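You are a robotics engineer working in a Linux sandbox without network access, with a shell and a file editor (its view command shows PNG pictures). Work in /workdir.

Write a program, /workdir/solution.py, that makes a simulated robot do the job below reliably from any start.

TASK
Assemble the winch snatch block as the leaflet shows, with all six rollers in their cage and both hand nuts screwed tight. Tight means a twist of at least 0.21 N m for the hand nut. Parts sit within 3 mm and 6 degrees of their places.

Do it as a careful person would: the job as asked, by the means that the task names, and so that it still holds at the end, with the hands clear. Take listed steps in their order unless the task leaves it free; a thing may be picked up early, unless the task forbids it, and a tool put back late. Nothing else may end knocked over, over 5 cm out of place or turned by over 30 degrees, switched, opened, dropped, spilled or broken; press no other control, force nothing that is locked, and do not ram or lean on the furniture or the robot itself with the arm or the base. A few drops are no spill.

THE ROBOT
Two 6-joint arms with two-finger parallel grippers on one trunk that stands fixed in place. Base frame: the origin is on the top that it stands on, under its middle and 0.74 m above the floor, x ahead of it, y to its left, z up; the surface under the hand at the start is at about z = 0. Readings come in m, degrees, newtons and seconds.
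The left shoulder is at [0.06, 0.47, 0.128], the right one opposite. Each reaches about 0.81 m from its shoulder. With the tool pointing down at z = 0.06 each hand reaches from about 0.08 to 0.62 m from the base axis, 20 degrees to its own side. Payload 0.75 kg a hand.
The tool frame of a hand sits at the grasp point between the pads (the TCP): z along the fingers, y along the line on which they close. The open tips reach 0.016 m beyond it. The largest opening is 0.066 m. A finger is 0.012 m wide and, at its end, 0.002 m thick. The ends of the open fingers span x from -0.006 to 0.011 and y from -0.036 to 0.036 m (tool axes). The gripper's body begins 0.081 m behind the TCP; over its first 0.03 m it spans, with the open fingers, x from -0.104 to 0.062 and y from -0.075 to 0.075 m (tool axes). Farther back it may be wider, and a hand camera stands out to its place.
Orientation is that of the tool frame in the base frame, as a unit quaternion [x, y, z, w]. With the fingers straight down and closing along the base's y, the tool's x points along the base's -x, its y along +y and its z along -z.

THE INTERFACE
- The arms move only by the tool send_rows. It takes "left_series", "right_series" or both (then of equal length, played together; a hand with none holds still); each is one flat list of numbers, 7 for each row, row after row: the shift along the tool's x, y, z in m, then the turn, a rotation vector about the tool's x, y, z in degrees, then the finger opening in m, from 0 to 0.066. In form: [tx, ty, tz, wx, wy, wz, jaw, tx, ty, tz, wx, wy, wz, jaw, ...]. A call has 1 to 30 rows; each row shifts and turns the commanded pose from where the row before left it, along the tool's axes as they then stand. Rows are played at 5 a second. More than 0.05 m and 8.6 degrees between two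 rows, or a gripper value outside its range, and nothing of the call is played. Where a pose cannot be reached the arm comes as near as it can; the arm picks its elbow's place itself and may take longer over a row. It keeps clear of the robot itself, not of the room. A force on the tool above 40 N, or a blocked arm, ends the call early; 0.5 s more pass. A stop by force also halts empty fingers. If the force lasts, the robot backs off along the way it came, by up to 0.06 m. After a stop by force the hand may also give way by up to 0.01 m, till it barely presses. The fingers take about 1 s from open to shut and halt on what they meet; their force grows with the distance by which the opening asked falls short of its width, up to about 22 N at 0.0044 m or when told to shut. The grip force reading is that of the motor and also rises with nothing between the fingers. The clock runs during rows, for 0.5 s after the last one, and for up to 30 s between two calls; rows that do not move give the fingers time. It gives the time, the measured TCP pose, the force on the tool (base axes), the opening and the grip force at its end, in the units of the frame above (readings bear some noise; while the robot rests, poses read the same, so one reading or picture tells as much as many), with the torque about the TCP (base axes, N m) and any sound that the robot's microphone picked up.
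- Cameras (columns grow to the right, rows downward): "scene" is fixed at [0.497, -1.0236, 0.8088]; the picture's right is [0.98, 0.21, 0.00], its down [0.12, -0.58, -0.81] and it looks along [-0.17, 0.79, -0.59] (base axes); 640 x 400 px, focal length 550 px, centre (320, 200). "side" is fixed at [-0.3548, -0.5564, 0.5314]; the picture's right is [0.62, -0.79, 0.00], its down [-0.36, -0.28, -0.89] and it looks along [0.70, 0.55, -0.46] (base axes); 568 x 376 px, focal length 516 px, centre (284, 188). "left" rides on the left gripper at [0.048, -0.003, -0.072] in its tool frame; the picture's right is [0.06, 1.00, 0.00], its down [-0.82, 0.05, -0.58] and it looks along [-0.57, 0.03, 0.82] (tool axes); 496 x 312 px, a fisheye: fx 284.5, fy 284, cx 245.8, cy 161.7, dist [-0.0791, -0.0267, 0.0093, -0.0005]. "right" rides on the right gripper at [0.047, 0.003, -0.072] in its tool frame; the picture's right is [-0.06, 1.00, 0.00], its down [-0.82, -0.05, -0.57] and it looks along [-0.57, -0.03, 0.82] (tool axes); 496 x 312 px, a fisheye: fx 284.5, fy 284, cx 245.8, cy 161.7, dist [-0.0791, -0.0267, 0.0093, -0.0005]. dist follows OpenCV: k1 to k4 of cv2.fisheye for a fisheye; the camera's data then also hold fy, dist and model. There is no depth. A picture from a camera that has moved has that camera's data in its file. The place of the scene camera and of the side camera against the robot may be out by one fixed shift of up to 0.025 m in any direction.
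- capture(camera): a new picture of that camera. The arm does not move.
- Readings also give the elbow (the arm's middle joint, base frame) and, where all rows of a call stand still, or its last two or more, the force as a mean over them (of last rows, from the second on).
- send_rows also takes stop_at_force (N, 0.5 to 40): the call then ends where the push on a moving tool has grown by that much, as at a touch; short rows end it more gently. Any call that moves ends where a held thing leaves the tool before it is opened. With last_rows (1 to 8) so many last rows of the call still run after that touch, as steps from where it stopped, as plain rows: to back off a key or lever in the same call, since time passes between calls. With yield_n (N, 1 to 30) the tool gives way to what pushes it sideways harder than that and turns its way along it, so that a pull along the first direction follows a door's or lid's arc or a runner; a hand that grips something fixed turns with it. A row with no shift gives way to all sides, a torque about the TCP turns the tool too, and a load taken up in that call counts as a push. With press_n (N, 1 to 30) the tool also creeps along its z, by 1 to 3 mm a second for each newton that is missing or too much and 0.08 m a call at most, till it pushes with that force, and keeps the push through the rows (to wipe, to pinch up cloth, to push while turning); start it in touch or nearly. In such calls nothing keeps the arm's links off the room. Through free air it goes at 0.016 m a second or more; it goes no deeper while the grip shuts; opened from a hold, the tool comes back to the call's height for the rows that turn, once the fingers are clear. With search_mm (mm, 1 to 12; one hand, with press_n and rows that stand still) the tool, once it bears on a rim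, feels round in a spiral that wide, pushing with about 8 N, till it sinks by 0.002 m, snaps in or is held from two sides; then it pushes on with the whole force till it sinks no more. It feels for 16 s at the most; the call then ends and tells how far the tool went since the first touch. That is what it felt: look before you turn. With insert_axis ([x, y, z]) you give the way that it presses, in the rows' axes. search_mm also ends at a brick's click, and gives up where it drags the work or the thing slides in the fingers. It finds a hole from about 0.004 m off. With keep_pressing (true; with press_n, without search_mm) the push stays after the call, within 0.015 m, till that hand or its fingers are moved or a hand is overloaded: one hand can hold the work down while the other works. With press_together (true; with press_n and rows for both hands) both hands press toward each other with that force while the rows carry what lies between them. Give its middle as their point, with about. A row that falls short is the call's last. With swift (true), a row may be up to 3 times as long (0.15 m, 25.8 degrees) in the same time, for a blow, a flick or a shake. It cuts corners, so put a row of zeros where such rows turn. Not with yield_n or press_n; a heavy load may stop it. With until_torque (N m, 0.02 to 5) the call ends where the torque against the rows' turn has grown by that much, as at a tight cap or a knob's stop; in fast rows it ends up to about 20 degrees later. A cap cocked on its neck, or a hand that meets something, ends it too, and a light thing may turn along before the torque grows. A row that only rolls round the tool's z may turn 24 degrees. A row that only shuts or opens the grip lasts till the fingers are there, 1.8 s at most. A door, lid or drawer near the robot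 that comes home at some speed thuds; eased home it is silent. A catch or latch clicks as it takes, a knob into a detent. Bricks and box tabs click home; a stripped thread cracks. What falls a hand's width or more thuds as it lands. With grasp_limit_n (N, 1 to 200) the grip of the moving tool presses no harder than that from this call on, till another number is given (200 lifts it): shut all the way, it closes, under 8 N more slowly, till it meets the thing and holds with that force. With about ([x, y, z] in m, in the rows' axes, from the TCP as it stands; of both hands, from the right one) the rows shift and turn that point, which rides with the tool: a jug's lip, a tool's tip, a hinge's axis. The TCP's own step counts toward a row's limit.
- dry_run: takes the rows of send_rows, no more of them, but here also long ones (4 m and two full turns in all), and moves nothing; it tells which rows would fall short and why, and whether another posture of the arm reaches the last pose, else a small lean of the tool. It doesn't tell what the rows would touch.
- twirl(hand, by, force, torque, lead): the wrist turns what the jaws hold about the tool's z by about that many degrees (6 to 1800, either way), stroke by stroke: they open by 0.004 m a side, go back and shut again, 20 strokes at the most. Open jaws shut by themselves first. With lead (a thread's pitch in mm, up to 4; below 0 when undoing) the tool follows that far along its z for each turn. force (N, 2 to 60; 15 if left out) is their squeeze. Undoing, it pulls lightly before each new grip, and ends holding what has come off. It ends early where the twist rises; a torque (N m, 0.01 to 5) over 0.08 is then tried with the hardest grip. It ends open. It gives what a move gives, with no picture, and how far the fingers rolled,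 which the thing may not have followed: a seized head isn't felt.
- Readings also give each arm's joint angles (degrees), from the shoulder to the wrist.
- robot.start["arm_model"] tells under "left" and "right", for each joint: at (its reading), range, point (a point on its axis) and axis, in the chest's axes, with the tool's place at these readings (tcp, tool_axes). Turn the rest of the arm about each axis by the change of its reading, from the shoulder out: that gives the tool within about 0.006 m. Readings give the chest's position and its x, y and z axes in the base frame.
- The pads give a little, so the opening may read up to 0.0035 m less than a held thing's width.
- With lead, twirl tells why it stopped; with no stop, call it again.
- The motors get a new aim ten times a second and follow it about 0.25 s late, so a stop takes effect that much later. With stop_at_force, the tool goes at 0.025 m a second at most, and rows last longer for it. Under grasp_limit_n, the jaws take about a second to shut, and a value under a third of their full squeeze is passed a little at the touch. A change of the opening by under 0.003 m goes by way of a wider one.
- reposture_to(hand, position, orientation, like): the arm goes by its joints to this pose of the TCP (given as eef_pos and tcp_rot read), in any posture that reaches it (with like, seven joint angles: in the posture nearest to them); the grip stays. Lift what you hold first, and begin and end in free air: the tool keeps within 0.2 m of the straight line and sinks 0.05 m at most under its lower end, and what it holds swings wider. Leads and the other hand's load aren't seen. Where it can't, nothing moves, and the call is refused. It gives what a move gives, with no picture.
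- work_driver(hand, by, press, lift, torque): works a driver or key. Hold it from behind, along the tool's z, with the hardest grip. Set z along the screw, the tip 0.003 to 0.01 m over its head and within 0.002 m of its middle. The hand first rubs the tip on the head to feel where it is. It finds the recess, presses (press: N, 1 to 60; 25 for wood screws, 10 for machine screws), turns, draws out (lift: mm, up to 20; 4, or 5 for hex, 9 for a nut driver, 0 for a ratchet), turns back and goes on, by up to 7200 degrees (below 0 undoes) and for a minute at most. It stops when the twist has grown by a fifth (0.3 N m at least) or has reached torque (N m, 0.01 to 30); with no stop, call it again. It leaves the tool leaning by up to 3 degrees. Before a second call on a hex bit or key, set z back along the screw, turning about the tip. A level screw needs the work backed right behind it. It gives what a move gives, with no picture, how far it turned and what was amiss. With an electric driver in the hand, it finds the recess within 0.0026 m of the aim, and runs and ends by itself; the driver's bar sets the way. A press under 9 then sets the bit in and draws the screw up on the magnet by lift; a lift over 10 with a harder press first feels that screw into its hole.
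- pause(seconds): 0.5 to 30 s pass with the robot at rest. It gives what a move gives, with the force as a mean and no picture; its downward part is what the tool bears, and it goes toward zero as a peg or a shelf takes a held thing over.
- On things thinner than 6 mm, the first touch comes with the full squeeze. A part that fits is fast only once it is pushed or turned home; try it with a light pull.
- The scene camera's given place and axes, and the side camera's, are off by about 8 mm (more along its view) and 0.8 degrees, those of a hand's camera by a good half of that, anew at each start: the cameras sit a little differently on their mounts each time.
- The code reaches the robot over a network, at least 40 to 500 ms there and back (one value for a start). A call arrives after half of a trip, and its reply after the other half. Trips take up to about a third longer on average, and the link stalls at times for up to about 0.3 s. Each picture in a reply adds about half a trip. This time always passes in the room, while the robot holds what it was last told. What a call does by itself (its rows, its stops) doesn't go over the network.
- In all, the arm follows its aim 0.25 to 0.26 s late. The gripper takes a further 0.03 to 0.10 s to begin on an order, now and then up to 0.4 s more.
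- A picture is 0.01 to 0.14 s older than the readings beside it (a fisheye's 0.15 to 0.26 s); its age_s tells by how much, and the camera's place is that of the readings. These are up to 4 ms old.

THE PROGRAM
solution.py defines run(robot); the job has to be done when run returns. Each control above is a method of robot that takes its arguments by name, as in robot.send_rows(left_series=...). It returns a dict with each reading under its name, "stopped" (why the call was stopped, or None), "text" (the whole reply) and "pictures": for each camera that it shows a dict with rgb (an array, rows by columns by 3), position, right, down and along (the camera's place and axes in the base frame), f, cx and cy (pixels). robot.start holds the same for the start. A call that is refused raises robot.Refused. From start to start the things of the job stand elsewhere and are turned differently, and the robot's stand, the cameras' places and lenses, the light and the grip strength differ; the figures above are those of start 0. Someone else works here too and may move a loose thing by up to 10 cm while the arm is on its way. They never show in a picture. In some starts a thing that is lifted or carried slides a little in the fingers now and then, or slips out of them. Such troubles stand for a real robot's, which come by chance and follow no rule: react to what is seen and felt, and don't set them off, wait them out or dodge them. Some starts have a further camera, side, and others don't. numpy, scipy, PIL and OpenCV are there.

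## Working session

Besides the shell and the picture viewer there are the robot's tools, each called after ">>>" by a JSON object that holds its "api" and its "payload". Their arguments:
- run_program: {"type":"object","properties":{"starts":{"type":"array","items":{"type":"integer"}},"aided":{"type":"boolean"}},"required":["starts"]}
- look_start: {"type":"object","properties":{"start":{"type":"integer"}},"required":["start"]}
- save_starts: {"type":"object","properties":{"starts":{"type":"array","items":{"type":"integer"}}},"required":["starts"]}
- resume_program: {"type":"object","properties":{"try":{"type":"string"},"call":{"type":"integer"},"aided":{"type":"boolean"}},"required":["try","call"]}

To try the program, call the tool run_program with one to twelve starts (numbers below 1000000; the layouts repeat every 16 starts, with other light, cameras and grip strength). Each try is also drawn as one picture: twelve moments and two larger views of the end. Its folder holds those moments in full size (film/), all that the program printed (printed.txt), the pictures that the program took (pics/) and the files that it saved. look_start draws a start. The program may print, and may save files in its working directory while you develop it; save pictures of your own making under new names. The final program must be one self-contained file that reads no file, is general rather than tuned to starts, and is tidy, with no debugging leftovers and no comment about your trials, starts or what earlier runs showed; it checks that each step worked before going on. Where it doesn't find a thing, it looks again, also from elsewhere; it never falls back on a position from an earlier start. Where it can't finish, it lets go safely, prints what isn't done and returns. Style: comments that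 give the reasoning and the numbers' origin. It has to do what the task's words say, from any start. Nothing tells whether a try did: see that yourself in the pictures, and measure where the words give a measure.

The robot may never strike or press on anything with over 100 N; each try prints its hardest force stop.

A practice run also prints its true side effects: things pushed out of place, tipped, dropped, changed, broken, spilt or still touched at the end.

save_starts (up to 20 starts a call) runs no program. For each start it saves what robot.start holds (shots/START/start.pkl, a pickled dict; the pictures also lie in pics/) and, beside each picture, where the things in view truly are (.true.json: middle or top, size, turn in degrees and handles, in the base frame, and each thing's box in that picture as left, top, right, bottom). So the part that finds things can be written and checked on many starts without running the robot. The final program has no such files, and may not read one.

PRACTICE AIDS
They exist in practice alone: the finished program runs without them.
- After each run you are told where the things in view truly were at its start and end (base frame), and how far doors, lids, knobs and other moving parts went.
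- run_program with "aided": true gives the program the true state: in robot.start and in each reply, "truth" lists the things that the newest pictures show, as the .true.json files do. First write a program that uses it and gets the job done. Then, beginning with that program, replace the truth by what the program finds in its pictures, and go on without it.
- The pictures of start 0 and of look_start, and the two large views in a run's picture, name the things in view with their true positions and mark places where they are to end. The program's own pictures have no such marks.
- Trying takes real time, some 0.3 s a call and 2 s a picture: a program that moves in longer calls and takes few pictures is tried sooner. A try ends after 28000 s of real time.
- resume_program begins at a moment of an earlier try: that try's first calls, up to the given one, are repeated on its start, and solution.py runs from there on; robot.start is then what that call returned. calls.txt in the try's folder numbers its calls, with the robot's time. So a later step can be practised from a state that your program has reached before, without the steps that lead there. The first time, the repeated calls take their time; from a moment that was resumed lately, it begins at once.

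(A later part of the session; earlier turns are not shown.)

```bash
cd /workdir && cat dev/src/20_arm.py dev/src/30_view.py
```

```text
# ------------------------------------------------------------------------------- arms

# The hand frame in the tool frame; the fingertips' middle was triangulated from pictures.
HAND = pose((3.45, 0, 16), np.diag([-1.0, 1.0, -1.0]))
OPEN = 66.0
FULL_ROLL = 166 * DEG   # either way; the wrist's stops are at 175 degrees
# How far each joint trails its command, either way, before friction lets it move. These are
# three quarters of what was measured, as too much would make a joint jump when it reverses.
SLACK = np.array([0.12, 0.4, 0.3, 0.1, 0.1, 0.1]) * DEG
# A joint counts as reversed in full once it has to go back by twice this.
REVERSAL = np.array([0.03, 0.07, 0.06, 0.05, 0.05, 0.05]) * DEG

# What parts an arm's readings from the truth, with the spread that each term may have.
# These terms account for the camera's true pose to about 0.3 mm and 0.1 degrees.
OFFSET, FLEX, SHIFT, LEAN, MOUNT = (slice(0, 6), slice(6, 10), slice(10, 13),
                                    slice(13, 15), slice(15, 18))
ERROR_SPREAD = np.r_[np.array([1.2, 0.5, 0.5, 3.5, 3.5, 1.5]) * DEG,  # joint zeros
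                     np.array([0.1, 0.15, 0.3, 0.3]) * DEG,           # bending per N m
                     4, 4, 5, 0.5 * DEG, 0.5 * DEG,                   # the arm's foot
                     np.full(3, 0.35 * DEG)]                          # camera on its mount


class Linkage:
    """One arm's six joints: waist, shoulder, elbow, forearm roll, wrist pitch and roll."""

    def __init__(self, start, side):
        model = start["arm_model"][side]
        points = np.array(model["point"]) * 1000
        self.shoulder = points[1] + np.array(start["chest position"]) * 1000
        upper = points[3] - points[1]
        self.links = length([upper, points[5] - points[3],
                             np.array(model["tcp"]) * 1000 - points[5]])
        # The upper arm is cranked: the elbow lies ahead of where the shoulder's angle points.
        ahead = np.cross(model["axis"][1], (0, 0, 1))
        self.crank = np.arctan2(upper @ ahead, upper[2]) - model["at"][1] * DEG
        self.limits = np.delete(model["range"], 2, axis=0) * DEG
        self.errors = np.zeros(len(ERROR_SPREAD))
        self.mid_bench = self.joints(pose((300, self.shoulder[1] / 3, 60)))

    def chain(self, q):
        """The hand's pose, and each joint's axis and a point on it."""
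        waist = rot_z(q[0])
        elbow = self.shoulder + self.links[0] * waist @ rot_y(q[1] + self.crank)[:, 2]
        forearm = waist @ rot_y(q[1] + q[2]) @ rot_z(q[3])
        wrist = elbow + self.links[1] * forearm[:, 2]
        tool = forearm @ rot_y(q[4]) @ rot_z(q[5])
        axes = [waist[:, 2], waist[:, 1], waist[:, 1], forearm[:, 2], forearm[:, 1], tool[:, 2]]
        points = [self.shoulder, self.shoulder, elbow, wrist, wrist, wrist]
        return (pose(wrist + self.links[2] * tool[:, 2], tool) @ HAND,
                np.array(axes), np.array(points))

    def jacobian(self, q):
        hand, axes, points = self.chain(q)
        return np.vstack([np.cross(axes, hand[:3, 3] - points).T, axes.T])

    def joints(self, hand):
        """Inverse of chain(); a pose out of reach gives a stretched elbow."""
        tool = hand @ inverse(HAND)
        wrist = tool[:3, 3] - self.links[2] * tool[:3, 2] - self.shoulder
        a, b = self.links[:2]
        bend = np.arccos(np.clip((wrist @ wrist - a * a - b * b) / (2 * a * b), -1, 1))
        waist = np.arctan2(wrist[1], wrist[0])
        upper = (np.arctan2(length(wrist[:2]), wrist[2])
                 - np.arctan2(b * np.sin(bend), a + b * np.cos(bend)))
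        rest = (rot_z(waist) @ rot_y(upper + bend)).T @ tool[:3, :3]
        return np.array([waist, upper - self.crank, bend + self.crank,
                         np.arctan2(rest[1, 2], rest[0, 2]), tilt_of(rest),
                         np.arctan2(rest[2, 1], -rest[2, 0])])

    def _weight_torques(self, q):
        """The torques in N m on the four middle joints, at about 8 N a link."""
        hand, axes, points = self.chain(q)
        middles = [(points[1] + points[2]) / 2, (points[2] + points[3]) / 2,
                   apply(hand, (0, 0, 125))]
        levers = np.array([sum(m - points[j] for m in middles[min(j, 3) - 1:])
                           for j in range(1, 5)])
        return 0.008 * (axes[1:5, 1] * levers[:, 0] - axes[1:5, 0] * levers[:, 1])

    def lag(self, q, sense):
        """How far the joints trail their command when they are driven in this sense.

        The shoulder also sags, and rubs harder, with its load; a fit over the whole reach.
        """
        load = self._weight_torques(q)[0]
        return SLACK * sense + np.eye(6)[1] * (1.0 - (0.235 - 0.075 * sense[1]) * load) * DEG

    def _misreading(self, q, errors):
        """True minus read joint angles: a false zero, and bending under the arm's weight."""
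        return errors[OFFSET] + np.r_[0, errors[FLEX] * self._weight_torques(q), 0]

    def _footing(self, errors):
        """Misplacement of the whole arm, such that SHIFT is the hand's error at mid-bench."""
        q = self.mid_bench
        bent = self.chain(q + self._misreading(q, errors))[0][:3, 3]
        lean = rot(np.r_[errors[LEAN], 0])
        return pose(self.chain(q)[0][:3, 3] + errors[SHIFT] - lean @ bent, lean)

    def true_pose(self, q, errors=None):
        errors = self.errors if errors is None else errors
        return self._footing(errors) @ self.chain(q + self._misreading(q, errors))[0]

    def readings_at(self, hand):
        """The joint readings at which the hand truly has this pose."""
        q = self.joints(inverse(self._footing(self.errors)) @ hand)
        return q - self._misreading(q - self.errors[OFFSET], self.errors)

    def reaches(self, hand, least_bend=20 * DEG):
        """A nearly straight elbow counts as out of reach: friction rules the arm there."""
        q = self.readings_at(hand)
        spare = np.minimum(q - self.limits[:, 0], self.limits[:, 1] - q)
        return q[2] - self.crank > least_bend and q[4] > 12 * DEG and spare.min() > 5 * DEG


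class Arm:
    """Moves one hand to true poses, making up for the friction in its joints."""

    def __init__(self, robot, side):
        self.robot, self.side = robot, side
        self.linkage = Linkage(robot.start, side)
        self._take(robot.start)
        self.mount = inverse(self.read) @ camera_pose(robot.start["pictures"][side])
        self.aim = self.read        # the commanded pose, in the terms of the readings
        self.plan = self.hand       # the true pose that this command is meant to give
        self.lead = np.zeros(2)     # how far aside of a goal the plan has to lie to hit it
        self.sense = np.zeros(6)    # the way each joint was last driven, -1 to 1
        self.jaw = OPEN             # the commanded opening
        self.load = None            # the part in the fingers
        self.held = np.eye(4)       # its pose in the hand frame

    def _take(self, reply):
        self.reply = reply
        self.read = pose(np.array(reply[self.side + "_eef_pos"]) * 1000,
                         Rotation.from_quat(reply[self.side + "_tcp_rot"]).as_matrix()) @ HAND
        self.q = self.linkage.joints(self.read)
        self.opening = reply[self.side + "_opening"] * 1000

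    @property
    def hand(self):
        return self.linkage.true_pose(self.q)

    @property
    def tip(self):
        """The point, in the hand frame, that has to land exactly."""
        return self.held[:3, 3] if self.load else np.zeros(3)

    @property
    def push(self):
        """The upward force on the hand in N, the joints' friction included."""
        return self.reply[self.side + "_wrist_force"][2]

    @property
    def twist(self):
        """The torque in N m that resists a clockwise turn, the wrist's friction included."""
        return self.reply[self.side + "_torque"][2]

    def grips(self, width):
        """Whether the fingers are shut on something this wide; their pads give by up to 3.5 mm."""
        return self.jaw == 0 and width - 4 < self.opening < width + 2

    def bearing(self, position):
        offset = np.asarray(position)[:2] - self.linkage.shoulder[:2]
        return np.arctan2(offset[1], offset[0])

    def look(self):
        time.sleep(0.2)   # a picture is about that old, and must not show the arm still moving
        return View(self, self.robot.capture(camera=self.side)["pictures"][self.side])

    def _rows(self, aims):
        """Rows that lead the command through these poses, within the row limits."""
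        rows = []
        tools = [aim @ inverse(HAND) for aim in [self.aim, *aims]]
        for old, new in zip(tools, tools[1:]):
            twist = twist_between(old, new)
            count = 1 + int(max(length(twist[:3]) / 49, length(twist[3:]) / (8.5 * DEG)))
            for i in range(count):
                axes = nudged(old, twist * i / count)[:3, :3]
                rows.append([*(twist[:3] @ axes / count / 1000),
                             *(twist[3:] @ axes / count / DEG), self.jaw / 1000])
        return rows

    def _series(self, rows):
        return {self.side + "_series": [float(value) for row in rows for value in row]}

    def _play(self, rows, **options):
        for i in range(0, len(rows), 30):
            try:
                self._take(self.robot.send_rows(**self._series(rows[i:i + 30]), **options))
            except self.robot.Refused as refusal:
                raise Setback(f"the {self.side} arm refused a move: {refusal}") from refusal
            if self.reply["stopped"] or "out of reach" in self.reply["text"]:
                # After a stop the robot takes the measured pose for its command.
                self.aim, self.plan = self.read, self.hand
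                raise Setback(f"the {self.side} arm stopped: "
                              f"{self.reply['stopped'] or 'pose out of reach'}")

    def _send(self, aims):
        self._play(self._rows(aims))
        self.aim = aims[-1]

    def follow(self, path, rest=0):
        """Leads the hand through these poses, a row each.

        Where a joint reverses, its command jumps across the slack. Otherwise the wrist would
        start before the shoulder, and swing the fingers some 6 mm aside.
        """
        aims, goals = [], [self.linkage.readings_at(hand) for hand in (self.plan, *path)]
        for old, new in zip(goals, goals[1:]):
            self.sense = np.clip(self.sense + (new - old) / REVERSAL, -1, 1)
            aims.append(self.linkage.chain(new + self.linkage.lag(new, self.sense))[0])
        self.plan = path[-1]
        self._send(aims + aims[-1:] * rest)

    def admits(self, path):
        """Whether the robot finds that this path keeps the arm clear of its own body."""
        hands = path[::-max(4, len(path) // 15)][::-1]
        aims = [self.aim] + [self.linkage.chain(self.linkage.readings_at(hand))[0] for hand in hands]
        moves = [HAND @ inverse(old) @ new @ inverse(HAND) for old, new in zip(aims, aims[1:])]
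        rows = [[*move[:3, 3] / 1000, *rotvec(move[:3, :3]) / DEG, self.jaw / 1000] for move in moves]
        try:
            return "robot's body" not in self.robot.dry_run(**self._series(rows))["text"]
        except self.robot.Refused:   # too long a way for a dry run; the move itself will tell
            return True

    def roll(self, angle, **options):
        """Turns the wrist alone, anticlockwise as seen from above."""
        count = 1 + int(abs(angle) / (23.5 * DEG))
        self._play([[0, 0, 0, 0, 0, -angle / count / DEG, self.jaw / 1000]] * count, **options)
        turn = inverse(HAND) @ pose(axes=rot_z(-angle)) @ HAND
        self.aim, self.plan = self.aim @ turn, self.plan @ turn

    def polar(self, hand):
        """A pose as the arm has it: radius, bearing, height, roll and a lean vector."""
        bearing = self.bearing(hand[:3, 3])
        return np.r_[length(hand[:2, 3] - self.linkage.shoulder[:2]), bearing, hand[2, 3],
                     wrap(yaw_of(hand) - bearing), rotvec(rot_z(-yaw_of(hand)) @ hand[:3, :3])]

    def from_polar(self, radius, bearing, z, roll, *lean):
        return pose(self.linkage.shoulder * (1, 1, 0) + polar(radius, bearing, z),
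                    rot_z(bearing + roll) @ rot(lean or (0, 0, 0)))

    def within_reach(self, hand):
        """The pose, rolled, leant and shifted along the arm just as far as it needs to be."""
        radial = polar(1, self.bearing(hand[:3, 3]))
        side = 1 if self.polar(hand)[0] > 200 else -1
        for _ in range(30):
            roll = self.polar(hand)[3]
            wrist = wrap(self.linkage.readings_at(hand)[5] + roll) - roll
            hand = hand @ pose(axes=rot_z(wrist - np.clip(wrist, -FULL_ROLL, FULL_ROLL)))
            if self.linkage.reaches(hand):
                return hand
            hand = nudged(hand, side * np.r_[-2 * radial, np.cross(radial, (0, 0, 2 * DEG))])
        raise Setback(f"the {self.side} arm cannot reach a place")

    def way(self, stations, pace):
        """Poses from here through the stations, at so many mm a row.

        The way curves round the arm's foot, and the hand turns as its wrist allows.
        """
        path, stations = [], [self.plan, *stations]
        for start, end in zip(stations, stations[1:]):
            old, new = self.polar(start), self.polar(end)
            change = new - old
            turn = np.hypot(change[1] + change[3], length(change[4:]))
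            count = 1 + int(max(length(end[:3, 3] - start[:3, 3]) / pace, turn / (7.5 * DEG)))
            path += [self.from_polar(*at) for at in np.linspace(old, new, count + 1)[1:]]
        return [self.within_reach(hand) for hand in path]

    def miss(self, goal):
        return apply(goal, self.tip) - apply(self.hand, self.tip)

    def lower(self, goal, pace=4.0, free=0.0, steering=0.5):
        """Sinks to the goal, or until something holds it up; gives the height that is left.

        Each step takes up a share of the sideways miss. Within "free" mm from the start nothing
        is in the way, so the steps are long there. A touch shows in two ways at once: the hand
        falls behind its command, and the force grows, by about 1 N for each mm of that.
        """
        gap, behind, pushes = -self.miss(goal)[2], 0.0, [4.0]
        wary = max(gap - free, 0)
        while gap > 0.6 and behind < 16 and self.push < np.median(pushes) + (12 if behind < 2 else 5):
            step = max(np.clip(gap, 1, pace), 0.65 * (gap - wary))
            end = pose((*self.lead, self.plan[2, 3] - goal[2, 3] - step)) @ goal
            self.follow(self.way([end], max(2.1, step / 4)))
            miss = self.miss(goal)
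            self.lead = np.clip(self.lead + steering * miss[:2], -6, 6)
            gap, behind = -miss[2], max(0.0, behind + min(step, pace) - 1.5 * (gap + miss[2]))
            pushes += [] if behind else [self.push]
            note("lower", None, [], miss @ rot_z(self.q[0]), self.push)
        return gap

    def approach(self, goal):
        if self.lower(raised(goal, 0.6), free=np.inf) > 5:
            raise Setback(f"something is in the {self.side} hand's way")

    def rise(self, height):
        """Goes straight up, gently at first while the joints reverse."""
        height += self.hand[2, 3] - self.plan[2, 3]
        self.follow(self.way([raised(self.plan, z) for z in (2, 5, 10) if z < height]
                             + [raised(self.plan, height)], 12))

    def fingers(self, opening):
        self.jaw = float(np.clip(opening, 0, OPEN))
        self._send([self.aim] * 2)
# ---------------------------------------------------------------------------- pictures

# Brightness and two colour differences; the latter weigh more, since shadows spare them.
OPPONENT = np.array([[0.58, 0.58, 0.58], [1.2, -1.2, 0], [0.6, 0.6, -1.2]], np.float32)
LEVELS = 32   # colours are kept as 16-bit integers with this many steps a grey level


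def camera_pose(picture):
    axes = np.array([picture["right"], picture["down"], picture["along"]]).T
    return pose(np.array(picture["position"]) * 1000, Rotation.from_matrix(axes).as_matrix())


def sample(image, pixels):
    """The image at a two-dimensional array of pixel positions; zero outside it."""
    return cv2.remap(image, np.ascontiguousarray(pixels, np.float32), None, cv2.INTER_LINEAR)


class View:
    """One picture of a hand's fisheye camera, with the arm's readings at that moment."""

    def __init__(self, arm, picture):
        self.arm, self.q, self.opening = arm, arm.q, arm.opening
        self.focal = np.array([picture["f"], picture["fy"]])
        self.centre = np.array([picture["cx"], picture["cy"]])
        self.distortion = [*picture["dist"][::-1], 1]
        # A root curve evens out the contrast between shade and glare.
        tones = 24 * np.sqrt(np.asarray(picture["rgb"], np.float32) + 15)
        colours = cv2.GaussianBlur(tones @ OPPONENT.T, (0, 0), 0.8)
        self.colours = (colours * LEVELS).astype(np.int16)
        self.grain = np.median(length(np.diff(colours[:150], axis=1)))
        self.place()

    def camera_with(self, errors):
        hand = self.arm.linkage.true_pose(self.q, errors)
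        return hand @ pose(axes=rot(errors[MOUNT])) @ self.arm.mount

    def place(self):
        """Works out where the camera stood, and which pixels the fingers leave clear."""
        self.hand = self.arm.linkage.true_pose(self.q)
        self.camera = self.camera_with(self.arm.linkage.errors)
        clear = np.zeros(self.colours.shape[:2], np.uint8)
        cv2.circle(clear, tuple(self.centre.astype(int).tolist()), 272, 1, -1)   # the lens's rim
        for side in (-1, 1):
            corners = finger_corners(self.opening, side)
            for lower, upper in zip(corners, corners[1:]):
                pixels = self.project(apply(self.hand, np.linspace(lower, upper, 5)))
                cv2.fillConvexPoly(clear, cv2.convexHull(np.int32(pixels.reshape(-1, 2))), 0)
        self.clear = cv2.erode(clear, np.ones((7, 7), np.uint8), borderValue=0)

    def project(self, points, camera=None):
        camera = self.camera if camera is None else camera
        local = (points - camera[:3, 3]) @ camera[:3, :3]
        off_axis = np.hypot(local[..., 0], local[..., 1]) + 1e-9
        angle = np.minimum(np.arctan2(off_axis, local[..., 2]), 1.35)
        scale = angle * np.polyval(self.distortion, angle * angle) / off_axis
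        return self.centre + self.focal * local[..., :2] * scale[..., None]

    def faces(self, position, radius):
        """Whether a thing of this size is at least partly in the picture, and not too aslant."""
        sight = position - self.camera[:3, 3]
        beyond = abs(self.project(position) - self.centre) - self.centre
        return (beyond < self.focal * radius / length(sight)).all() and -sight[2] > 0.6 * length(sight)

    def outline(self, edges, frame):
        """Where edge points of a body lie: in space, in the picture, and the normals there."""
        points, tangents = apply(frame, edges[:, :3]), edges[:, 3:6] @ frame[:3, :3].T
        aside = np.cross(points - self.camera[:3, 3], tangents)
        points = points + aside * (edges[:, 6] / length(aside))[:, None]
        pixels = self.project(points)
        normals = (self.project(points + 0.1 * tangents) - pixels)[:, ::-1] * (1, -1)
        return points, pixels, normals / (length(normals)[:, None] + 1e-9)

    def visible_outline(self, part, others=()):
        """The same for those edge points that neither fingers nor parts hide."""
        points, pixels, normals = self.outline(part.shape.edges, part.pose)
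        seen = np.flatnonzero(sample(self.clear, pixels[None])[0])
        sights = self.camera[:3, 3] - points[seen]
        steps = np.r_[1:10:1.5, 10:90:3][:, None, None]
        on_the_way = points[seen] + steps * sights / length(sights)[:, None]
        free = np.ones(len(seen), bool)
        for body in {part, *others}:
            if len(seen) and apart(body.pose, part.pose) < body.shape.radius + part.shape.radius + 30:
                free &= (body.distance(on_the_way) > np.where(steps[..., 0] < 9, -0.7, 0)).all(axis=0)
        return points[seen[free]], pixels[seen[free]], normals[seen[free]]

    def find_edges(self, pixels, normals, reach):
        """Seeks an edge along each normal; gives its offset in pixels and its clarity, 0 to 1."""
        offsets = np.arange(-reach - 1, reach + 1.1, 0.5)
        line = pixels[:, None] + offsets[:, None] * normals[:, None]
        tangents = (normals[:, ::-1] * (1, -1))[:, None]
        left, middle, right = (sample(self.colours, line + 1.2 * s * tangents) / LEVELS
                               for s in (-1, 0, 1))
        profile = (left + middle + right) / 3
        slope = length(profile[:, 2:] - profile[:, :-2])
        askew = length(right - left)[:, 2:-2] / 2.4
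        before, at, after, offsets = slope[:, :-2], slope[:, 1:-1], slope[:, 2:], offsets[2:-2]
        peaks = np.where((at >= before) & (at > after) & (at > 1.7 * askew), at, 0)
        best = np.arange(len(at)), (peaks * np.exp(-(offsets / reach) ** 2)).argmax(axis=1)
        vertex = (after - before)[best] / (4 * (2 * at - before - after)[best] + 1e-6)
        clarity = peaks[best] ** 4 / (peaks[best] ** 4 + (2.5 * self.grain) ** 4)
        return offsets[best[1]] + np.clip(vertex, -0.25, 0.25), clarity

    def novelty(self, part):
        """How far the colours within a part's outline lie from all those round about it."""
        pixels = self.outline(part.shape.edges, part.pose)[1]
        middle, radius = cv2.minEnclosingCircle(np.float32(pixels))
        ring = np.vstack([turned(arc(radius * scale + 2, 0), a)[:, :2]
                          for scale in (1.1, 1.4) for a in (0, 1)])
        inside = sample(self.colours, middle + np.multiply.outer((0.3, 0.7), pixels - middle))
        outside = sample(self.colours, [middle + ring]) / LEVELS
        return length(inside.reshape(-1, 1, 3) / LEVELS - outside).min(axis=1).mean()

    def plan(self, area, z, scale=1):
        """The picture laid onto an area (corner, size) at height z, at so many mm a pixel.

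        Gives the window of the area that it covers, the colours there and which are valid.
        """
        xs, ys = (corner + scale * (np.arange(size // (4 * scale)) * 4 + 1.5)
                  for corner, size in np.transpose(area))
        grid = np.stack([*np.meshgrid(xs, ys), np.full((len(ys), len(xs)), z)], axis=-1)
        # Beyond 50 degrees from the vertical a picture is too coarse to be of use.
        steep = length(grid - self.camera[:3, 3]) < (self.camera[2, 3] - z) / np.cos(50 * DEG)
        pixels = self.project(grid).astype(np.float32)
        x, y, w, h = np.maximum(cv2.boundingRect(sample(self.clear, pixels) * steep), (0, 0, 1, 1))
        pixels, steep = (cv2.resize(coarse[y:y + h, x:x + w], None, fx=4, fy=4)
                         for coarse in (pixels, steep.astype(np.uint8)))
        return (np.s_[4 * y:4 * (y + h), 4 * x:4 * (x + w)],
                sample(self.colours, pixels).astype(np.float32) / LEVELS,
                sample(self.clear, pixels) * steep)
```

```bash
cd /workdir && cat dev/src/40_fit.py dev/src/45_search.py dev/src/50_plan.py dev/src/60_bench.py
```

```text
# ------------------------------------------------------------- fitting parts to pictures

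def spread(level=5.0, height=2.0, tilt=0.2, turn=10.0):
    """How far a pose may be off, as a twist; tilt and turn are given in degrees."""
    return np.array([level, level, height, tilt * DEG, tilt * DEG, turn * DEG])


def edge_equations(view, part, others, reach, pivot):
    """For each visible edge point: how far off it is found, how clearly, and how its
    picture moves with a twist of the part about the pivot."""
    points, pixels, normals = view.visible_outline(part, others)
    if not len(points):
        return np.zeros(0), np.zeros(0), np.zeros((0, 6))
    shifted = view.project(points + 0.01 * np.eye(3)[:, None])
    by_shift = ((shifted - pixels) * normals).sum(axis=-1).T / 0.01
    return (*view.find_edges(pixels, normals, reach),
            np.c_[by_shift, np.cross(points - pivot, by_shift)])


def robust_step(slopes, misses, weights, scale, stiffness, pull):
    """Least squares that discounts misses beyond "scale", tied to "pull" by a prior."""
    step = np.zeros(len(pull))
    for widen in (3, 1.7, 1, 1):
        trust = weights / (1 + ((misses - slopes @ step) / (scale * widen)) ** 2)
        information = slopes.T @ (slopes * trust[:, None]) + stiffness
        step = np.linalg.solve(information, slopes.T @ (trust * misses) + stiffness @ pull)
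    return step


def carry(parts, frame):
    """Gives the first part this pose, and takes the others along."""
    move = frame @ inverse(parts[0].pose)
    for part in parts[1:]:
        part.pose = move @ part.pose
    parts[0].pose = frame


def refine(part, views, freedom, others=(), reaches=(4, 2.5, 1.5), riders=()):
    """Fits a part's pose to the edges in the pictures; gives the share of edges found.

    Riders are parts that move with it, and whose edges count too.
    """
    expected, bodies = part.pose, [part, *riders]
    for reach in reaches:
        misses, clarity, slopes = map(np.concatenate, zip(
            *(edge_equations(view, body, others, reach, part.position)
              for view in views for body in bodies)))
        step = robust_step(slopes, misses, clarity, reach / 4, np.diag(freedom ** -2),
                           twist_between(part.pose, expected))
        carry(bodies, nudged(part.pose, step))
    # An edge is found to within 0.8 pixels, and chamfers blur its place by 0.3 mm.
    leeway = np.hypot(0.8, 0.3 * length(slopes[:, :3]))
    found = clarity * np.exp(-((misses - slopes @ step) / leeway) ** 2)
    # A part of which little is in view cannot earn full support.
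    part.support = found.sum() / max(len(found), min(0.4 * len(part.shape.edges), 50))
    part.evidence = found.sum() / (len(found) + len(part.shape.edges))
    return part.support


def edge_field(colours, grain, blur):
    """Each pixel's edge direction as a doubled-angle vector, of length 1 on a clear edge.

    Doubling the angle makes light-on-dark and dark-on-light alike, as steel requires.
    """
    smooth = cv2.GaussianBlur(colours, (0, 0), blur)
    gx, gy = (cv2.Sobel(smooth, cv2.CV_32F, *d, scale=1 / 8) for d in ((1, 0), (0, 1)))
    xx, yy, xy = (cv2.transform(a * b, np.ones((1, 3))) for a, b in ((gx, gx), (gy, gy), (gx, gy)))
    return np.dstack([xx - yy, 2 * xy]) / (xx + yy + np.float32(2 * grain / blur) ** 2)[..., None]


def doubled(normals):
    return np.c_[normals[:, 0] ** 2 - normals[:, 1] ** 2, 2 * normals[:, 0] * normals[:, 1]]


def shift_scores(view, points, normals, shifts, blur, clear=1):
    """How well an outline matches the picture's edges after each of these shifts in space."""
    field = edge_field(view.colours.astype(np.float32) / LEVELS, view.grain, blur)
    found = sample(field * np.atleast_3d(np.float32(clear)), view.project(points + shifts[:, None]))
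    return (found * doubled(normals)).sum(axis=(1, 2))


def lattice(extents, step):
    return np.array(list(itertools.product(
        *(step * np.arange(-(extent // step), extent // step + 1) for extent in extents))))


# -------------------------------------------------------------------------- calibration

def fit_mount(arm, views):
    """Finds where the camera sits from the outline of the fingers in its own pictures."""
    def outlines():
        return [(v, *v.outline(finger_edges(v.opening), v.hand)) for v in views]

    def shift_fingers(shift):
        arm.mount = pose(-shift) @ arm.mount
        for view in views:
            view.place()

    for extent, step, blur in ((13, 1.6, 3.5), (2, 0.5, 1.5)):
        shifts = lattice([extent] * 3, step)
        shift_fingers(shifts[np.argmax(sum(
            shift_scores(view, points[::2], normals[::2], shifts @ view.hand[:3, :3].T, blur)
            for view, points, _, normals in outlines()[::2]))])
    for reach in (3, 2):
        equations = []
        for view, points, pixels, normals in outlines():
            shifted = view.project(points + 0.01 * view.hand[:3, :3].T[:, None])
            equations.append((((shifted - pixels) * normals).sum(axis=-1).T / 0.01,
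                              *view.find_edges(pixels, normals, reach)))
        slopes, misses, clarity = map(np.concatenate, zip(*equations))
        shift_fingers(robust_step(slopes, misses, clarity, 0.5, np.eye(3), np.zeros(3)))


def camera_twists(view, arms):
    """How the camera moves, about the base's origin, with each error term of the arms."""
    errors = view.arm.linkage.errors
    moves = [view.camera_with(errors + step) @ inverse(view.camera)
             for step in 1e-4 * np.eye(len(errors))]
    own = np.array([twist_between(np.eye(4), move) for move in moves]).T / 1e-4
    return np.hstack([own * (arm is view.arm) for arm in arms])


def amend_errors(arms, views, step):
    for arm, own in zip(arms, np.split(step, len(arms))):
        planned = arm.linkage.readings_at(arm.plan)
        arm.linkage.errors = arm.linkage.errors + own
        arm.plan = arm.linkage.true_pose(planned)
    for view in views:
        view.place()


def matching_spots(views, z, reach):
    """Spots on the bench that two pictures both show: their indices and the two positions."""
    scale, half, plans = 2, 7, []
    for view in views:
        image = np.zeros((*BENCH[1, ::-1] // scale, 4), np.uint8)
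        window, colours, valid = view.plan(BENCH, z, scale)
        image[window] = np.dstack([np.clip(colours * 0.4 + (-50, 128, 128), 0, 255), valid])
        plans.append(image)
    reach //= scale
    border = half + reach
    for i, image in enumerate(plans):
        inner = cv2.erode(image[..., 3], np.ones((2 * half + 1,) * 2, np.uint8))
        inner = np.pad(inner[border:-border, border:-border], border) * open_bench(BENCH, scale)
        corners = cv2.goodFeaturesToTrack(image[..., 0], 30, 0.01, half, mask=inner, blockSize=5)
        for x, y in [] if corners is None else corners[:, 0].astype(int):
            patch = image[y - half:y + half + 1, x - half:x + half + 1, :3]
            for j in (j for j, other in enumerate(plans) if j != i and other[y, x, 3]):
                near = plans[j][y - border:y + border + 1, x - border:x + border + 1]
                likeness = cv2.matchTemplate(near[..., :3], patch, cv2.TM_CCOEFF_NORMED)
                _, peak, _, (u, v) = cv2.minMaxLoc(likeness)
                if (peak > 0.8 and 0 < min(u, v) and max(u, v) < 2 * reach
                        and near[v:v + 2 * half, u:u + 2 * half, 3].all()):
                    fine = [(c - a) / (2 * (2 * peak - a - c) + 1e-9)
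                            for a, _, c in (likeness[v, u - 1:u + 2], likeness[v - 1:v + 2, u])]
                    spots = np.array([(x, y), np.add((x + u - reach, y + v - reach), fine)])
                    yield (i, j), BENCH[0] + scale * spots


def calibrate_roughly(arms, views):
    """Sets the arms' error terms so that all pictures agree about the bench."""
    z = 12   # the usual height of a spot: most lie on parts and tray rims
    for reach in (44, 16, 8):
        twists = [camera_twists(view, arms) for view in views]
        slopes, misses = [], []
        for pair, spots in matching_spots(views, z, reach):
            moves, leans = [], []
            for k, point in zip(pair, np.c_[spots, (z, z)]):
                sight = point - views[k].camera[:3, 3]
                move = twists[k][:3] + np.cross(twists[k][3:].T, point).T
                leans.append(sight[:2] / sight[2])
                moves.append(move[:2] - np.outer(leans[-1], move[2]))
            # A spot's height is known to some 7 mm only, which blurs it along the parallax.
            parallax = leans[0] - leans[1]
            along = parallax / length(parallax)
            axes = np.array([along / np.hypot(1, 7 * length(parallax)), along[::-1] * (1, -1)])
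            slopes.extend(axes @ (moves[0] - moves[1]))
            misses.extend(axes @ (spots[1] - spots[0]))
        if len(misses) < 100:
            raise Setback("the hand cameras' pictures do not match up")
        step = robust_step(np.array(slopes), np.array(misses), 0.5, reach / 12,
                           np.diag(np.tile(ERROR_SPREAD, len(arms)) ** -2),
                           -np.concatenate([arm.linkage.errors for arm in arms]))
        amend_errors(arms, views, step)


def calibrate_finely(arms, scenes, reaches=(3, 2, 1.5)):
    """Fits the error terms together with the parts' poses; a scene is (views, parts).

    That the parts rest level, at known heights, fixes the hands' tilt and height.
    """
    sightings = [(part, views, parts) for views, parts in scenes for part in parts]
    twists = {view: camera_twists(view, arms) for views, _ in scenes for view in views}
    spreads = [ERROR_SPREAD] * len(arms) + [spread(20, 0.5 + np.ptp(part.levels), 0.1)
                                            for part, *_ in sightings]
    stiffness, terms = np.diag(np.concatenate(spreads) ** -2), len(ERROR_SPREAD) * len(arms)
    for reach in reaches:
        equations, pull = [], [-arm.linkage.errors for arm in arms]
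        for k, (part, views, others) in enumerate(sightings):
            pull.append(twist_between(part.pose, resting_pose(part)))
            for view in views:
                misses, clarity, by_twist = edge_equations(view, part, others, reach, part.position)
                shift, turn = twists[view][:3], twists[view][3:]
                slopes = np.zeros((len(misses), len(stiffness)))
                slopes[:, :terms] = -by_twist @ np.r_[shift + np.cross(turn.T, part.position).T, turn]
                slopes[:, terms + 6 * k:terms + 6 * k + 6] = by_twist
                equations.append((slopes, misses, clarity))
        slopes, misses, clarity = map(np.concatenate, zip(*equations))
        # Neighbouring edge points share their errors, hence the low weight.
        step = robust_step(slopes, misses, 0.3 * clarity, reach / 4, stiffness, np.concatenate(pull))
        amend_errors(arms, twists, step[:terms])
        for (part, *_), twist in zip(sightings, step[terms:].reshape(-1, 6)):
            part.pose = nudged(part.pose, twist)


def resting_pose(part):
    """The part's pose made level and put at the nearest height that it can rest at."""
    level = min(part.levels, key=lambda z: abs(z - part.position[2]))
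    return pose((*part.position[:2], level), rot_z(yaw_of(part.pose)))
# ------------------------------------------------------------------ searching for parts

class Search:
    """Looks for parts in an area, in several pictures at once.

    Laid onto the plane of a part's top face, the pictures agree on that face's rim,
    while stains, shadows and reflections fall apart and fade in the mean.
    """

    def __init__(self, views, area=BENCH):
        self.views, self.area, self.fields = views, np.array(area).astype(int), {}

    def field(self, z):
        z = 2 * round(z / 2)
        if z not in self.fields:
            total = np.zeros((*self.area[1, ::-1], 2), np.float32)
            count = np.full((*self.area[1, ::-1], 1), 0.5, np.float32)   # one picture is weak proof
            for view in self.views:
                window, colours, valid = view.plan(self.area, z)
                total[window] += edge_field(colours, view.grain, 0.9) * valid[..., None]
                count[window] += valid[..., None]
            self.fields[z] = (total / count * 127).astype(np.int8)
        return self.fields[z].astype(np.float32) / 127

    def likeness(self, edges, level):
        """A map of how well these edges match, for each place of their origin."""
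        spots, normals = seen_from_above(edges)
        half = int(abs(spots).max()) + 2
        result = 0
        for z in np.unique(edges[:, 2]):
            kernel, chosen = np.zeros((2 * half + 1, 2 * half + 1, 2), np.float32), edges[:, 2] == z
            x, y = np.round(spots[chosen] + half).astype(int).T
            np.add.at(kernel, (y, x), doubled(normals[chosen]) / len(edges))
            field = self.field(level + z)
            result = result + sum(cv2.filter2D(field[..., i], -1, kernel[..., i],
                                               borderType=cv2.BORDER_CONSTANT) for i in (0, 1))
        return result

    def best_turn(self, shape, position):
        turns = np.arange(0, shape.period + 1e-3, 1.5 / shape.radius)
        scores = np.zeros(len(turns))
        for z in np.unique(shape.top_view[:, 2]):
            field, edges = self.field(position[2] + z), shape.top_view[shape.top_view[:, 2] == z]
            for i, turn in enumerate(turns):
                spots, normals = seen_from_above(turned(edges, turn))
                found = sample(field, [spots + position[:2] - self.area[0]])[0]
                scores[i] += (found * doubled(normals)).sum()
        return turns[scores.argmax()]

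    def guesses(self, shape, known):
        """Likely poses, best first, away from the parts that are known to be elsewhere."""
        maps = np.array([np.max([self.likeness(edges, level) for edges in shape.patterns], axis=0)
                         for level in shape.levels])
        best = maps.max(axis=0) * open_bench(self.area)
        while best.max() > 0.12:
            y, x = np.unravel_index(best.argmax(), best.shape)
            cv2.circle(best, (int(x), int(y)), max(8, int(shape.tubes[0, 3] / 2)), 0, -1)
            position = np.r_[self.area[0] + (x, y), shape.levels[maps[:, y, x].argmax()]]
            if not any(part.covers(position, 4) for part in known):
                yield pose(position, rot_z(self.best_turn(shape, position) if shape.period else 0))

    def find(self, shape, count, known=(), height=1.5, doubts=()):
        """Up to so many parts of this shape, the best supported first.

        Each of the doubts is a place where a match is less to be believed.
        """
        candidates, found, fallen = [], [], shape is not shape.upright
        for guess in itertools.islice(self.guesses(shape, known), 2 * count + (10 if fallen else 3)):
            part = Part(shape, guess)
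            views = [view for view in self.views if view.faces(part.position, shape.radius)]
            if not views:
                continue
            refine(part, views, spread(3, height), known)
            part.evidence -= 0.07 * sum(length((place - part.position)[:2]) < 8 for place in doubts)
            if fallen:
                # A lying part mirrors the bench and has a faint outline, but it glints: its
                # novelty is 40 or more, where that of a stain or a rim is about 10.
                novelty = np.median([view.novelty(part) for view in views])
                part.evidence += min((novelty - 28) / 150, 0.15)
            candidates.append(part)
        for part in sorted(candidates, key=lambda part: -part.evidence):
            if not any(other.covers(part.position, 4) for other in found):
                found.append(part)
        return found[:count]
# ----------------------------------------------------------------- grips and clearances

def grip(z, width, at=(0, 0), yaws=range(0, 360, 15)):
    """Hand poses in a part's frame that close on so much width, with the tips at height z."""
    return width, [pose((*at, z), rot_z(yaw * DEG)) for yaw in yaws]


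def turning_grip(z, width, yaws):
    """The same with the part on the wrist's axis, which is not quite the fingertips' middle."""
    return width, [hold @ pose((-HAND[0, 3], 0, 0)) for hold in grip(z, width, yaws=yaws)[1]]


GRIPS = {
    # The cheek is gripped along its length, so that its weight cannot swivel it.
    UPPER_CHEEK: grip(7, 18, KNOB, (90, 270)),
    # A washer overhangs its riser; where it lies flat, the floor limits the depth.
    WASHER: grip(-2.5, 56),
    # The sheave is wider than the jaws. Gripped deeper, the inner finger would foul the stud.
    SHEAVE: (26, [turn @ pose((0, side * 41.8, 0)) for turn in grip(10, 0)[1] for side in (-1, 1)]),
    # These three end up flush in the sheave's bore, so they are held by their tops.
    RACE: grip(10, 32),
    CAGE: grip(12.5, 56, yaws=range(0, 360, 60)),
    ROLLER: grip(10.5, 12),
    BUSH: grip(15, 24.4),
    EYE: grip(4, 18, (31, 0), (0, 180)),
    NUT: turning_grip(3, 30, range(0, 360, 45)),
}
GRIPS.update({lying: grip(lying.height / 2 - 3, GRIPS[shape][0], yaws=(0, 180))
              for shape, lying in LYING.items()})
TRAVEL = 105   # fingertip height that carries any part clear over the studs, sag included


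@functools.lru_cache(64)
def hand_points(opening):
    """Points on the fingers, and on the gripper's body with its camera, in the hand frame."""
    sections = np.array([np.interp(np.r_[0:12:2, 12:54:4, 64, 82], FINGER[:, 0], column)
                         for column in FINGER.T]).T
    fingers = [(x, side * (opening / 2 + y), z) for z, x0, x1, y0, y1 in sections for side in (-1, 1)
               for x in np.linspace(x0, x1, 5) for y in np.linspace(y0, y1, 2 + int(z / 15))]
    rail = itertools.product((-30, 40), (-75, -50, 50, 75), (92, 132))
    cameras = itertools.product((-65, 60, 85, 110), (-28, 0, 28), (92, 132, 172))
    return np.array([*fingers, *rail, *cameras])


def clearance(points, parts, cap=8.0):
    """How near the points come to the parts or the furniture; beyond the cap all is alike."""
    least = min(cap, furniture_distance(points).min())
    for part in parts:
        near = ((length(points[:, :2] - part.position[:2]) < part.shape.radius + cap)
                & (points[:, 2] < part.position[2] + part.shape.height + cap))
        if near.any():
            least = min(least, part.distance(points[near]).min())
    return least


def rating(arm, hand, openings, parts):
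    """How good a pose is to work in, lower being better; infinite if it will not do."""
    # A plan leaves more headroom than is needed later, as the real grip will differ a little.
    if not all(arm.linkage.reaches(raised(hand, z)) for z in (0, 30 if arm.load else 45)):
        return np.inf
    room = min(clearance(apply(hand, hand_points(opening)), parts) for opening in openings)
    q = arm.linkage.readings_at(hand)
    if room < 0.3 or abs(q[5]) > FULL_ROLL - (0 if arm.load else 5 * DEG):
        return np.inf
    stretch = 45 * DEG / (q[2] - arm.linkage.crank)
    return 12 / (room + 1) + q[5] ** 2 / 3 + tilt_of(hand) / (4 * DEG) + stretch ** 3
# ---------------------------------------------------------------------------- the bench

# Hand stations (x, y, yaw, lean) 180 mm up, from which the cameras see every reachable
# place about three times. The wide spread of turns is what the calibration needs.
SURVEY = {
    "left": [(450, 350, -90, 30), (450, 245, -170, 15), (270, 175, -150, 15), (210, 175, -180, 30),
             (240, 105, -120, 30), (210, 35, 0, 30), (450, 70, 90, 30), (330, 315, 60, 30),
             (300, 315, 90, 15)],
    "right": [(300, -315, -60, 30), (480, -280, -60, 15), (390, -210, -30, 15), (180, -210, 0, 30),
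              (180, -35, 0, 30), (240, -35, 120, 15), (240, -105, 120, 30), (270, -175, 150, 15),
              (420, -35, 180, 30), (590, -255, 170, 30), (420, -245, 90, 15), (480, -315, 90, 30),
              (360, -315, 90, 30)],
}
KIT = {LOWER_CHEEK: 1, UPPER_CHEEK: 1, SHEAVE: 1, WASHER: 2, EYE: 1, CAGE: 1, RACE: 1, NUT: 2,
       BUSH: 1, ROLLER: 6}   # large before small, as large parts have roller-like details
SEEN = 0.29   # parts get a support of 0.35 to 0.9, chance matches of their size 0.1 to 0.25
FAINT = 0.2   # will do for a part that is known to be there, in glare or shade


class Bench:
    """What lies where, and moving the arms among it."""

    def __init__(self, robot):
        self.robot = robot
        self.arms = [Arm(robot, side) for side in SURVEY]
        self.trays, self.loose = [], []
        self.block = []      # the assembled parts, from the lower cheek on
        self.scenes = []     # the pictures and parts that the calibration rests on
        self.doubts = []     # places where something has only looked like a part
        self.setbacks = 0    # in the task at hand
        self.dice = np.random.default_rng(0)

    def whim(self):
        """A random cost that grows with each setback, so that no attempt just repeats the last."""
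        return self.dice.uniform(0, 3 * min(self.setbacks, 3))

    def others(self, part=None):
        return [other for other in self.trays + self.loose + self.block if other is not part]

    def missing(self, shape):
        return KIT[shape] - sum(part.shape.upright is shape for part in self.loose + self.block)

    def nearest_arm(self, place):
        return min(self.arms, key=lambda arm: arm.polar(place)[0])

    def floor(self, position):
        """Height of the bench or tray under a place."""
        return 4 * any(tray.distance([*position[:2], tray.position[2]]) < 0 for tray in self.trays)

    def route(self, arm, goal):
        """A path up, across and down to the goal, and whether it is known to be clear."""
        height = TRAVEL if arm.load or apart(arm.plan, goal) > 60 else TRAVEL - 20
        up, over = (raised(hand, max(0, height - hand[2, 3])) for hand in (arm.plan, goal))
        # If the camera's bracket would brush something, the hand turns at mid-reach instead.
        detour = [arm.from_polar(380, np.clip(bearing, -55 * DEG, 55 * DEG), z + 20, roll)
                  for _, bearing, z, roll, *_ in map(arm.polar, (up, over))]
        for stations in ([up, over], [up, *detour, over]):
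            path = arm.way([*stations, goal], 25 if arm.load else 35)
            room = min(clearance(apply(hand, hand_points(OPEN)), ()) for hand in path[2:-2] or path)
            if room > 0 and arm.admits(path):
                return path, True
        return path, False

    def travel(self, arm, goal):
        """Takes the hand to the goal, with the other arm out of the way."""
        for other in self.arms:
            if other is not arm and abs(other.polar(other.hand)[1]) > 8 * DEG:
                self.park(other)
        arm.lead = np.zeros(2)
        arm.follow(self.route(arm, goal)[0], rest=2)

    def park(self, arm):
        arm.follow(self.route(arm, arm.from_polar(300, 0, 200, 0))[0])

    def allowed(self, arm, hand):
        """Whether the robot would let the hand go to this pose."""
        return arm.admits(self.route(arm, hand)[0])

    def survey(self, turn=0):
        views = []
        for arm in self.arms:
            for x, y, yaw, lean in SURVEY[arm.side]:
                self.travel(arm, pose((x, y, 180), rot_z((yaw + turn) * DEG) @ rot_y(lean * DEG)))
                views.append(arm.look())
        return views

    def look_round(self, place):
        """A search in pictures from above a place, which reach some 120 mm beyond it."""
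        arm = self.nearest_arm(place)
        radius, bearing = arm.polar(place)[:2]
        views = []
        for roll in np.array([-144, -72, 0, 72, 144]) * DEG:
            stations = (arm.from_polar(np.clip(radius, 220, 500) - back, bearing, 150, roll)
                        @ pose((-25, 0, 0)) for back in range(0, 120, 20))
            for hand in stations:
                room = clearance(apply(hand, hand_points(OPEN)), ())
                if arm.linkage.reaches(hand) and room > 5 and self.allowed(arm, hand):
                    self.travel(arm, hand)
                    views.append(arm.look())
                    break
        return Search(views, (place[:2, 3] - 160, (320, 320)))

    def restock(self, search, height=2):
        """Adds those of the missing parts that the search shows, upright or fallen over."""
        sockets = [apply(pose(tray.position, rot_z(wrap(yaw_of(tray.pose), np.pi))), place)
                   for tray in self.trays for place in HOLDERS]
        for shape in (*KIT, *LYING.values()):
            if self.missing(shape.upright):
                found = search.find(shape, self.missing(shape.upright), self.loose + self.block,
                                    height, self.doubts + sockets)
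                self.loose += [part for part in found if part.evidence > SEEN - 0.012 * self.setbacks]
                for part in found:
                    note("found", part, [], part.evidence)

    def take_stock(self):
        """Calibrates both arms on a survey, and finds the trays and the parts in it."""
        views = self.survey(self.whim())
        for arm in self.arms:
            fit_mount(arm, [view for view in views if view.arm is arm])
        calibrate_roughly(self.arms, views)
        # The parts that are found serve to calibrate better, which makes a second search surer.
        for height in (6, 2):
            search = Search(views)
            self.trays, self.loose = search.find(TRAY, 2, height=height), []
            self.restock(search, height)
            self.scenes = [(views, self.landmarks(self.loose, 1.5 * height))]
            if len(self.scenes[0][1]) < 5:
                raise Setback("too few parts are to be seen")
            calibrate_finely(self.arms, self.scenes)
        if self.loose[0].shape is not LOWER_CHEEK:
            raise Setback("the lower cheek is not to be seen")
        self.block = [self.loose.pop(0)]

    def landmarks(self, parts, tolerance):
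        """Copies of the parts that rest level at a plausible height."""
        result = []
        for part in map(copy.copy, parts):
            floor = self.floor(part.position)
            part.levels = [z for z in {floor, *part.shape.levels} if (z == floor or floor and z > 4)
                           and abs(z - part.position[2]) < tolerance]
            if part.levels and part.shape is not EYE:
                result.append(part)
        return result
```

```bash
cd /workdir && cat dev/src/70_handle.py
```

```text
# ----------------------------------------------------------------------- handling parts

# How far the hand can lean over the bench, towards its camera and away from it.
STEEPEST = np.array([-50, 34]) * DEG
# A leaning hand reaches 3.7 mm farther for each degree.
FERRY_LEANS = np.array([0, -12, 12, -24, 24, 34]) * DEG


def locate(parts, view, others, extents, freedom):
    """Fits parts, as one, to a picture, from the three best shifts within the extents."""
    points, _, normals = map(np.concatenate, zip(*(view.visible_outline(p, others) for p in parts)))
    part, start, shifts = parts[0], parts[0].pose, lattice(extents, 0.7)
    fits = [(0.0, start)]
    if len(points):
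        scores = shift_scores(view, points, normals, shifts, 1.5, view.clear)
        for _ in range(3):
            shift = shifts[scores.argmax()]
            scores[length(shifts - shift) < 1.8] = -np.inf
            carry(parts, pose(shift) @ start)
            fits.append((refine(part, [view], freedom, others, riders=parts[1:]), part.pose))
    part.support, frame = max(fits, key=first)
    carry(parts, frame)
    return part.support


def turns(period):
    """A full circle of turns in steps of this period; with none, in steps of 15 degrees."""
    return [pose(axes=rot_z(a)) for a in np.arange(0, 2 * np.pi - 1e-6, period or 15 * DEG)]


class Grip(NamedTuple):
    cost: float
    arm: Arm
    hold: np.ndarray   # the hand's pose in the part's frame
    opening: float     # of the fingers on their way in


class Handler(Bench):
    """Picks parts up and sets them down."""

    def __init__(self, robot):
        super().__init__(robot)
        self.handled = None   # the loose part that a setback would leave in an unknown place

    def best_allowed(self, arm, options):
        """The cheapest of these (cost, hand pose, ...) that the robot allows, if any."""
        usable = sorted((option for option in options if option[0] < np.inf), key=first)
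        return next((option for option in usable if self.allowed(arm, option[1])), None)

    def first_allowed(self, part, grips):
        return next((grip for grip in grips if self.allowed(grip.arm, part.pose @ grip.hold)), None)

    def grips(self, part, arms, leans=(0,)):
        """The grips that there is room for, best first."""
        width, holds = GRIPS[part.shape]
        lowest, result = self.floor(part.position) + 0.3 - part.position[2], []
        for arm, hold, lean in itertools.product(arms, holds, leans):
            # A bore that lies beyond the fingertips is seen too much aslant to be aimed well.
            drawback = max(0, inverse(hold)[0, 3]) / 5 + self.whim()
            hold = hold @ pose((0, 0, 2), rot_y(lean)) @ pose((0, 0, -2))
            hold[2, 3] = max(hold[2, 3], lowest + 5 * abs(np.sin(lean)))
            for play in (14, 7):
                opening = min(width + play, OPEN)
                cost = rating(arm, part.pose @ hold, (width, opening), self.others(part))
                result.append(Grip(cost + 7 / play + drawback, arm, hold, opening))
        return sorted((grip for grip in result if grip.cost < np.inf), key=first)

    def placings(self, arm, part, hold, place):
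        """The hand poses that bring a part to a place, in any of its like turns, with their costs."""
        hands = [place @ turn @ hold for turn in turns(part.shape.period)]
        opening = GRIPS[part.shape][0] + 5
        return [(rating(arm, raised(hand, 4), (opening,), self.others(part)) + self.whim(), hand)
                for hand in hands]

    def close_on(self, arm, part, hand, width):
        """Lowers the open fingers round a part and shuts them."""
        opening = arm.jaw
        if arm.lower(hand) > 2.5:
            raise Setback(f"the fingers met something on their way round the {part.shape.name}")
        arm.fingers(0)
        if not arm.grips(width):
            arm.fingers(opening)
            self.doubts.append(part.position)
            raise Setback(f"the fingers did not close on the {part.shape.name}")

    def pick(self, part, grip):
        _, arm, hold, opening = grip
        note("pick", part, [], arm.side, grip.cost, arm.polar(part.pose @ hold)[0], tilt_of(hold) / DEG)
        self.handled, others = part, self.others(part)

        def sight(extent):
            view = arm.look()
            locate([part], view, others, (extent, extent, 0),
                   spread(3, 0.7, 1.5 if part.shape is EYE else 0.2))
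            note("sighted", part, [view], view.novelty(part))
            if part.support < (SEEN if part.shape is part.shape.upright else FAINT):
                self.doubts.append(part.position)
                raise Setback(f"the {part.shape.name} is not where it was")

        # One picture shows the whole part, and a second shows it from just above.
        arm.jaw = OPEN
        self.travel(arm, raised(part.pose @ hold, 45 + min(part.shape.radius, 60)))
        sight(5)
        arm.approach(raised(part.pose @ hold, min(part.shape.height - hold[2, 3] + 8, 22)))
        sight(2.5)
        arm.fingers(opening)
        self.close_on(arm, part, part.pose @ hold, GRIPS[part.shape][0])
        held = inverse(arm.hand) @ part.pose
        # The fingers have centred the part between them.
        arm.load, arm.held = part, pose((0, -apply(held, hold[:3, 3])[1], 0)) @ held
        note("closed", None, [], pz(arm.held), arm.opening)
        arm.rise(25)

    def release(self, arm, play=8):
        part = arm.load
        part.pose, arm.load = arm.hand @ arm.held, None
        arm.fingers(GRIPS[part.shape][0] + play)
        arm.rise(45)

    def free_places(self, part, taker, obstacles):
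        """Random poses on the bare bench with room for the part, and their cost; best first."""
        spots = self.dice.uniform((100, -440, 0), (500, 440, 0), (6000, 3))
        grip_point = GRIPS[part.shape][1][0][:2, 3] * bool(part.shape.period)
        places = np.array([pose(spot, rot_z(self.dice.uniform(0, 2 * np.pi))) for spot in spots])
        places = places @ pose((*-grip_point, 0))
        room = np.inf
        for x, y, _, radius, *_ in part.shape.tubes:
            centres = (places @ (x, y, 2, 1))[:, :3]
            nearest = np.min([other.distance(centres + (0, 0, other.position[2]))
                              for other in obstacles], axis=0)
            room = np.minimum(room, np.minimum(nearest, furniture_distance(centres) - 20) - radius)
        reach = length((spots - taker.linkage.shoulder)[:, :2])
        costs = (((reach - 400) / 100) ** 4 + 60 / np.clip(room, 1, 40)
                 + length(spots - part.position) / 300)
        return [(costs[i], places[i]) for i in np.argsort(costs) if room[i] > 8]

    def set_down(self, arm, taker, reserved=()):
        """Stands the held part on the bench, where the taking arm can get at it."""
        part, hold = arm.load, inverse(arm.held)
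        # A part that was picked up lying stays some degrees aslant, and rocks upright when let go.
        lean = np.arctan2(-hold[2, 0], hold[2, 2])
        hold = hold @ pose(axes=rot_y(np.clip(lean, *STEEPEST) - lean))
        hold[2, 3] = max(hold[2, 3], 0)
        openings, obstacles = (GRIPS[part.shape][0] + 8,), [*self.others(part), *reserved]
        options = ((cost + rating(arm, place @ hold, openings, obstacles), place @ hold)
                   for cost, place in self.free_places(part, taker, obstacles))
        best = self.best_allowed(arm, itertools.islice((o for o in options if o[0] < np.inf), 40))
        if not best:
            raise Setback(f"there is no room to set the {part.shape.name} down")
        self.travel(arm, raised(best[1], 45))
        left = arm.lower(raised(best[1], -8), pace=3, free=30)
        self.release(arm)
        note("setdown", part, [], left - 8)
        part.pose = pose((*part.position[:2], 0), rot_z(yaw_of(part.pose)))

    def relocate(self, part, taker, reserved=()):
        """Stands a part upright in a handier place; the taking arm does so itself if it can."""
        fallen = part.shape is not part.shape.upright
        # A lying part is taken with the hand leaning one way and stood up with it leaning the other.
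        for leans, arms in itertools.product((STEEPEST[1:], STEEPEST[:1]) if fallen else [FERRY_LEANS],
                                             ([taker], self.arms)):
            grip = self.first_allowed(part, self.grips(part, arms, leans))
            if grip:
                break
        else:
            raise Setback(f"there is no way to grip the {part.shape.name}")
        self.pick(part, grip)
        if fallen:
            ends = (grip.arm.held @ turn @ part.shape.tipped for turn in turns(np.pi))
            grip.arm.held, part.shape = min(ends, key=tilt_of), part.shape.upright
        self.set_down(grip.arm, taker, reserved)

    def through_grips(self, part, place, leans):
        """The grips that serve both for picking the part up and at the place, best first."""
        result, placing = [], {}
        for grip in self.grips(part, self.arms, leans):
            # Grips that differ only by a turn of the part into itself place it alike.
            kind = (grip.arm, *inverse(grip.hold)[:3, 2:].round(1).flat)
            if kind not in placing:
                placing[kind] = min(map(first, self.placings(grip.arm, part, grip.hold, place)))
            result.append(grip._replace(cost=grip.cost + placing[kind]))
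        return sorted((grip for grip in result if grip.cost < np.inf), key=first)

    def fetch(self, part, place, leans):
        """Picks the part up with a hand that can bring it to the place, and gives that arm.

        If no hand can do both with ease, or the part has fallen over, it is relocated first.
        """
        for bearable in (20, 28, 36, np.inf):
            if part.shape is part.shape.upright:
                grips = self.through_grips(part, place, leans)
                grip = self.first_allowed(part, [grip for grip in grips if grip.cost < bearable])
                if grip:
                    self.pick(part, grip)
                    return grip.arm
            self.relocate(part, self.nearest_arm(place))
        raise Setback(f"no hand can bring the {part.shape.name} to its place")
```

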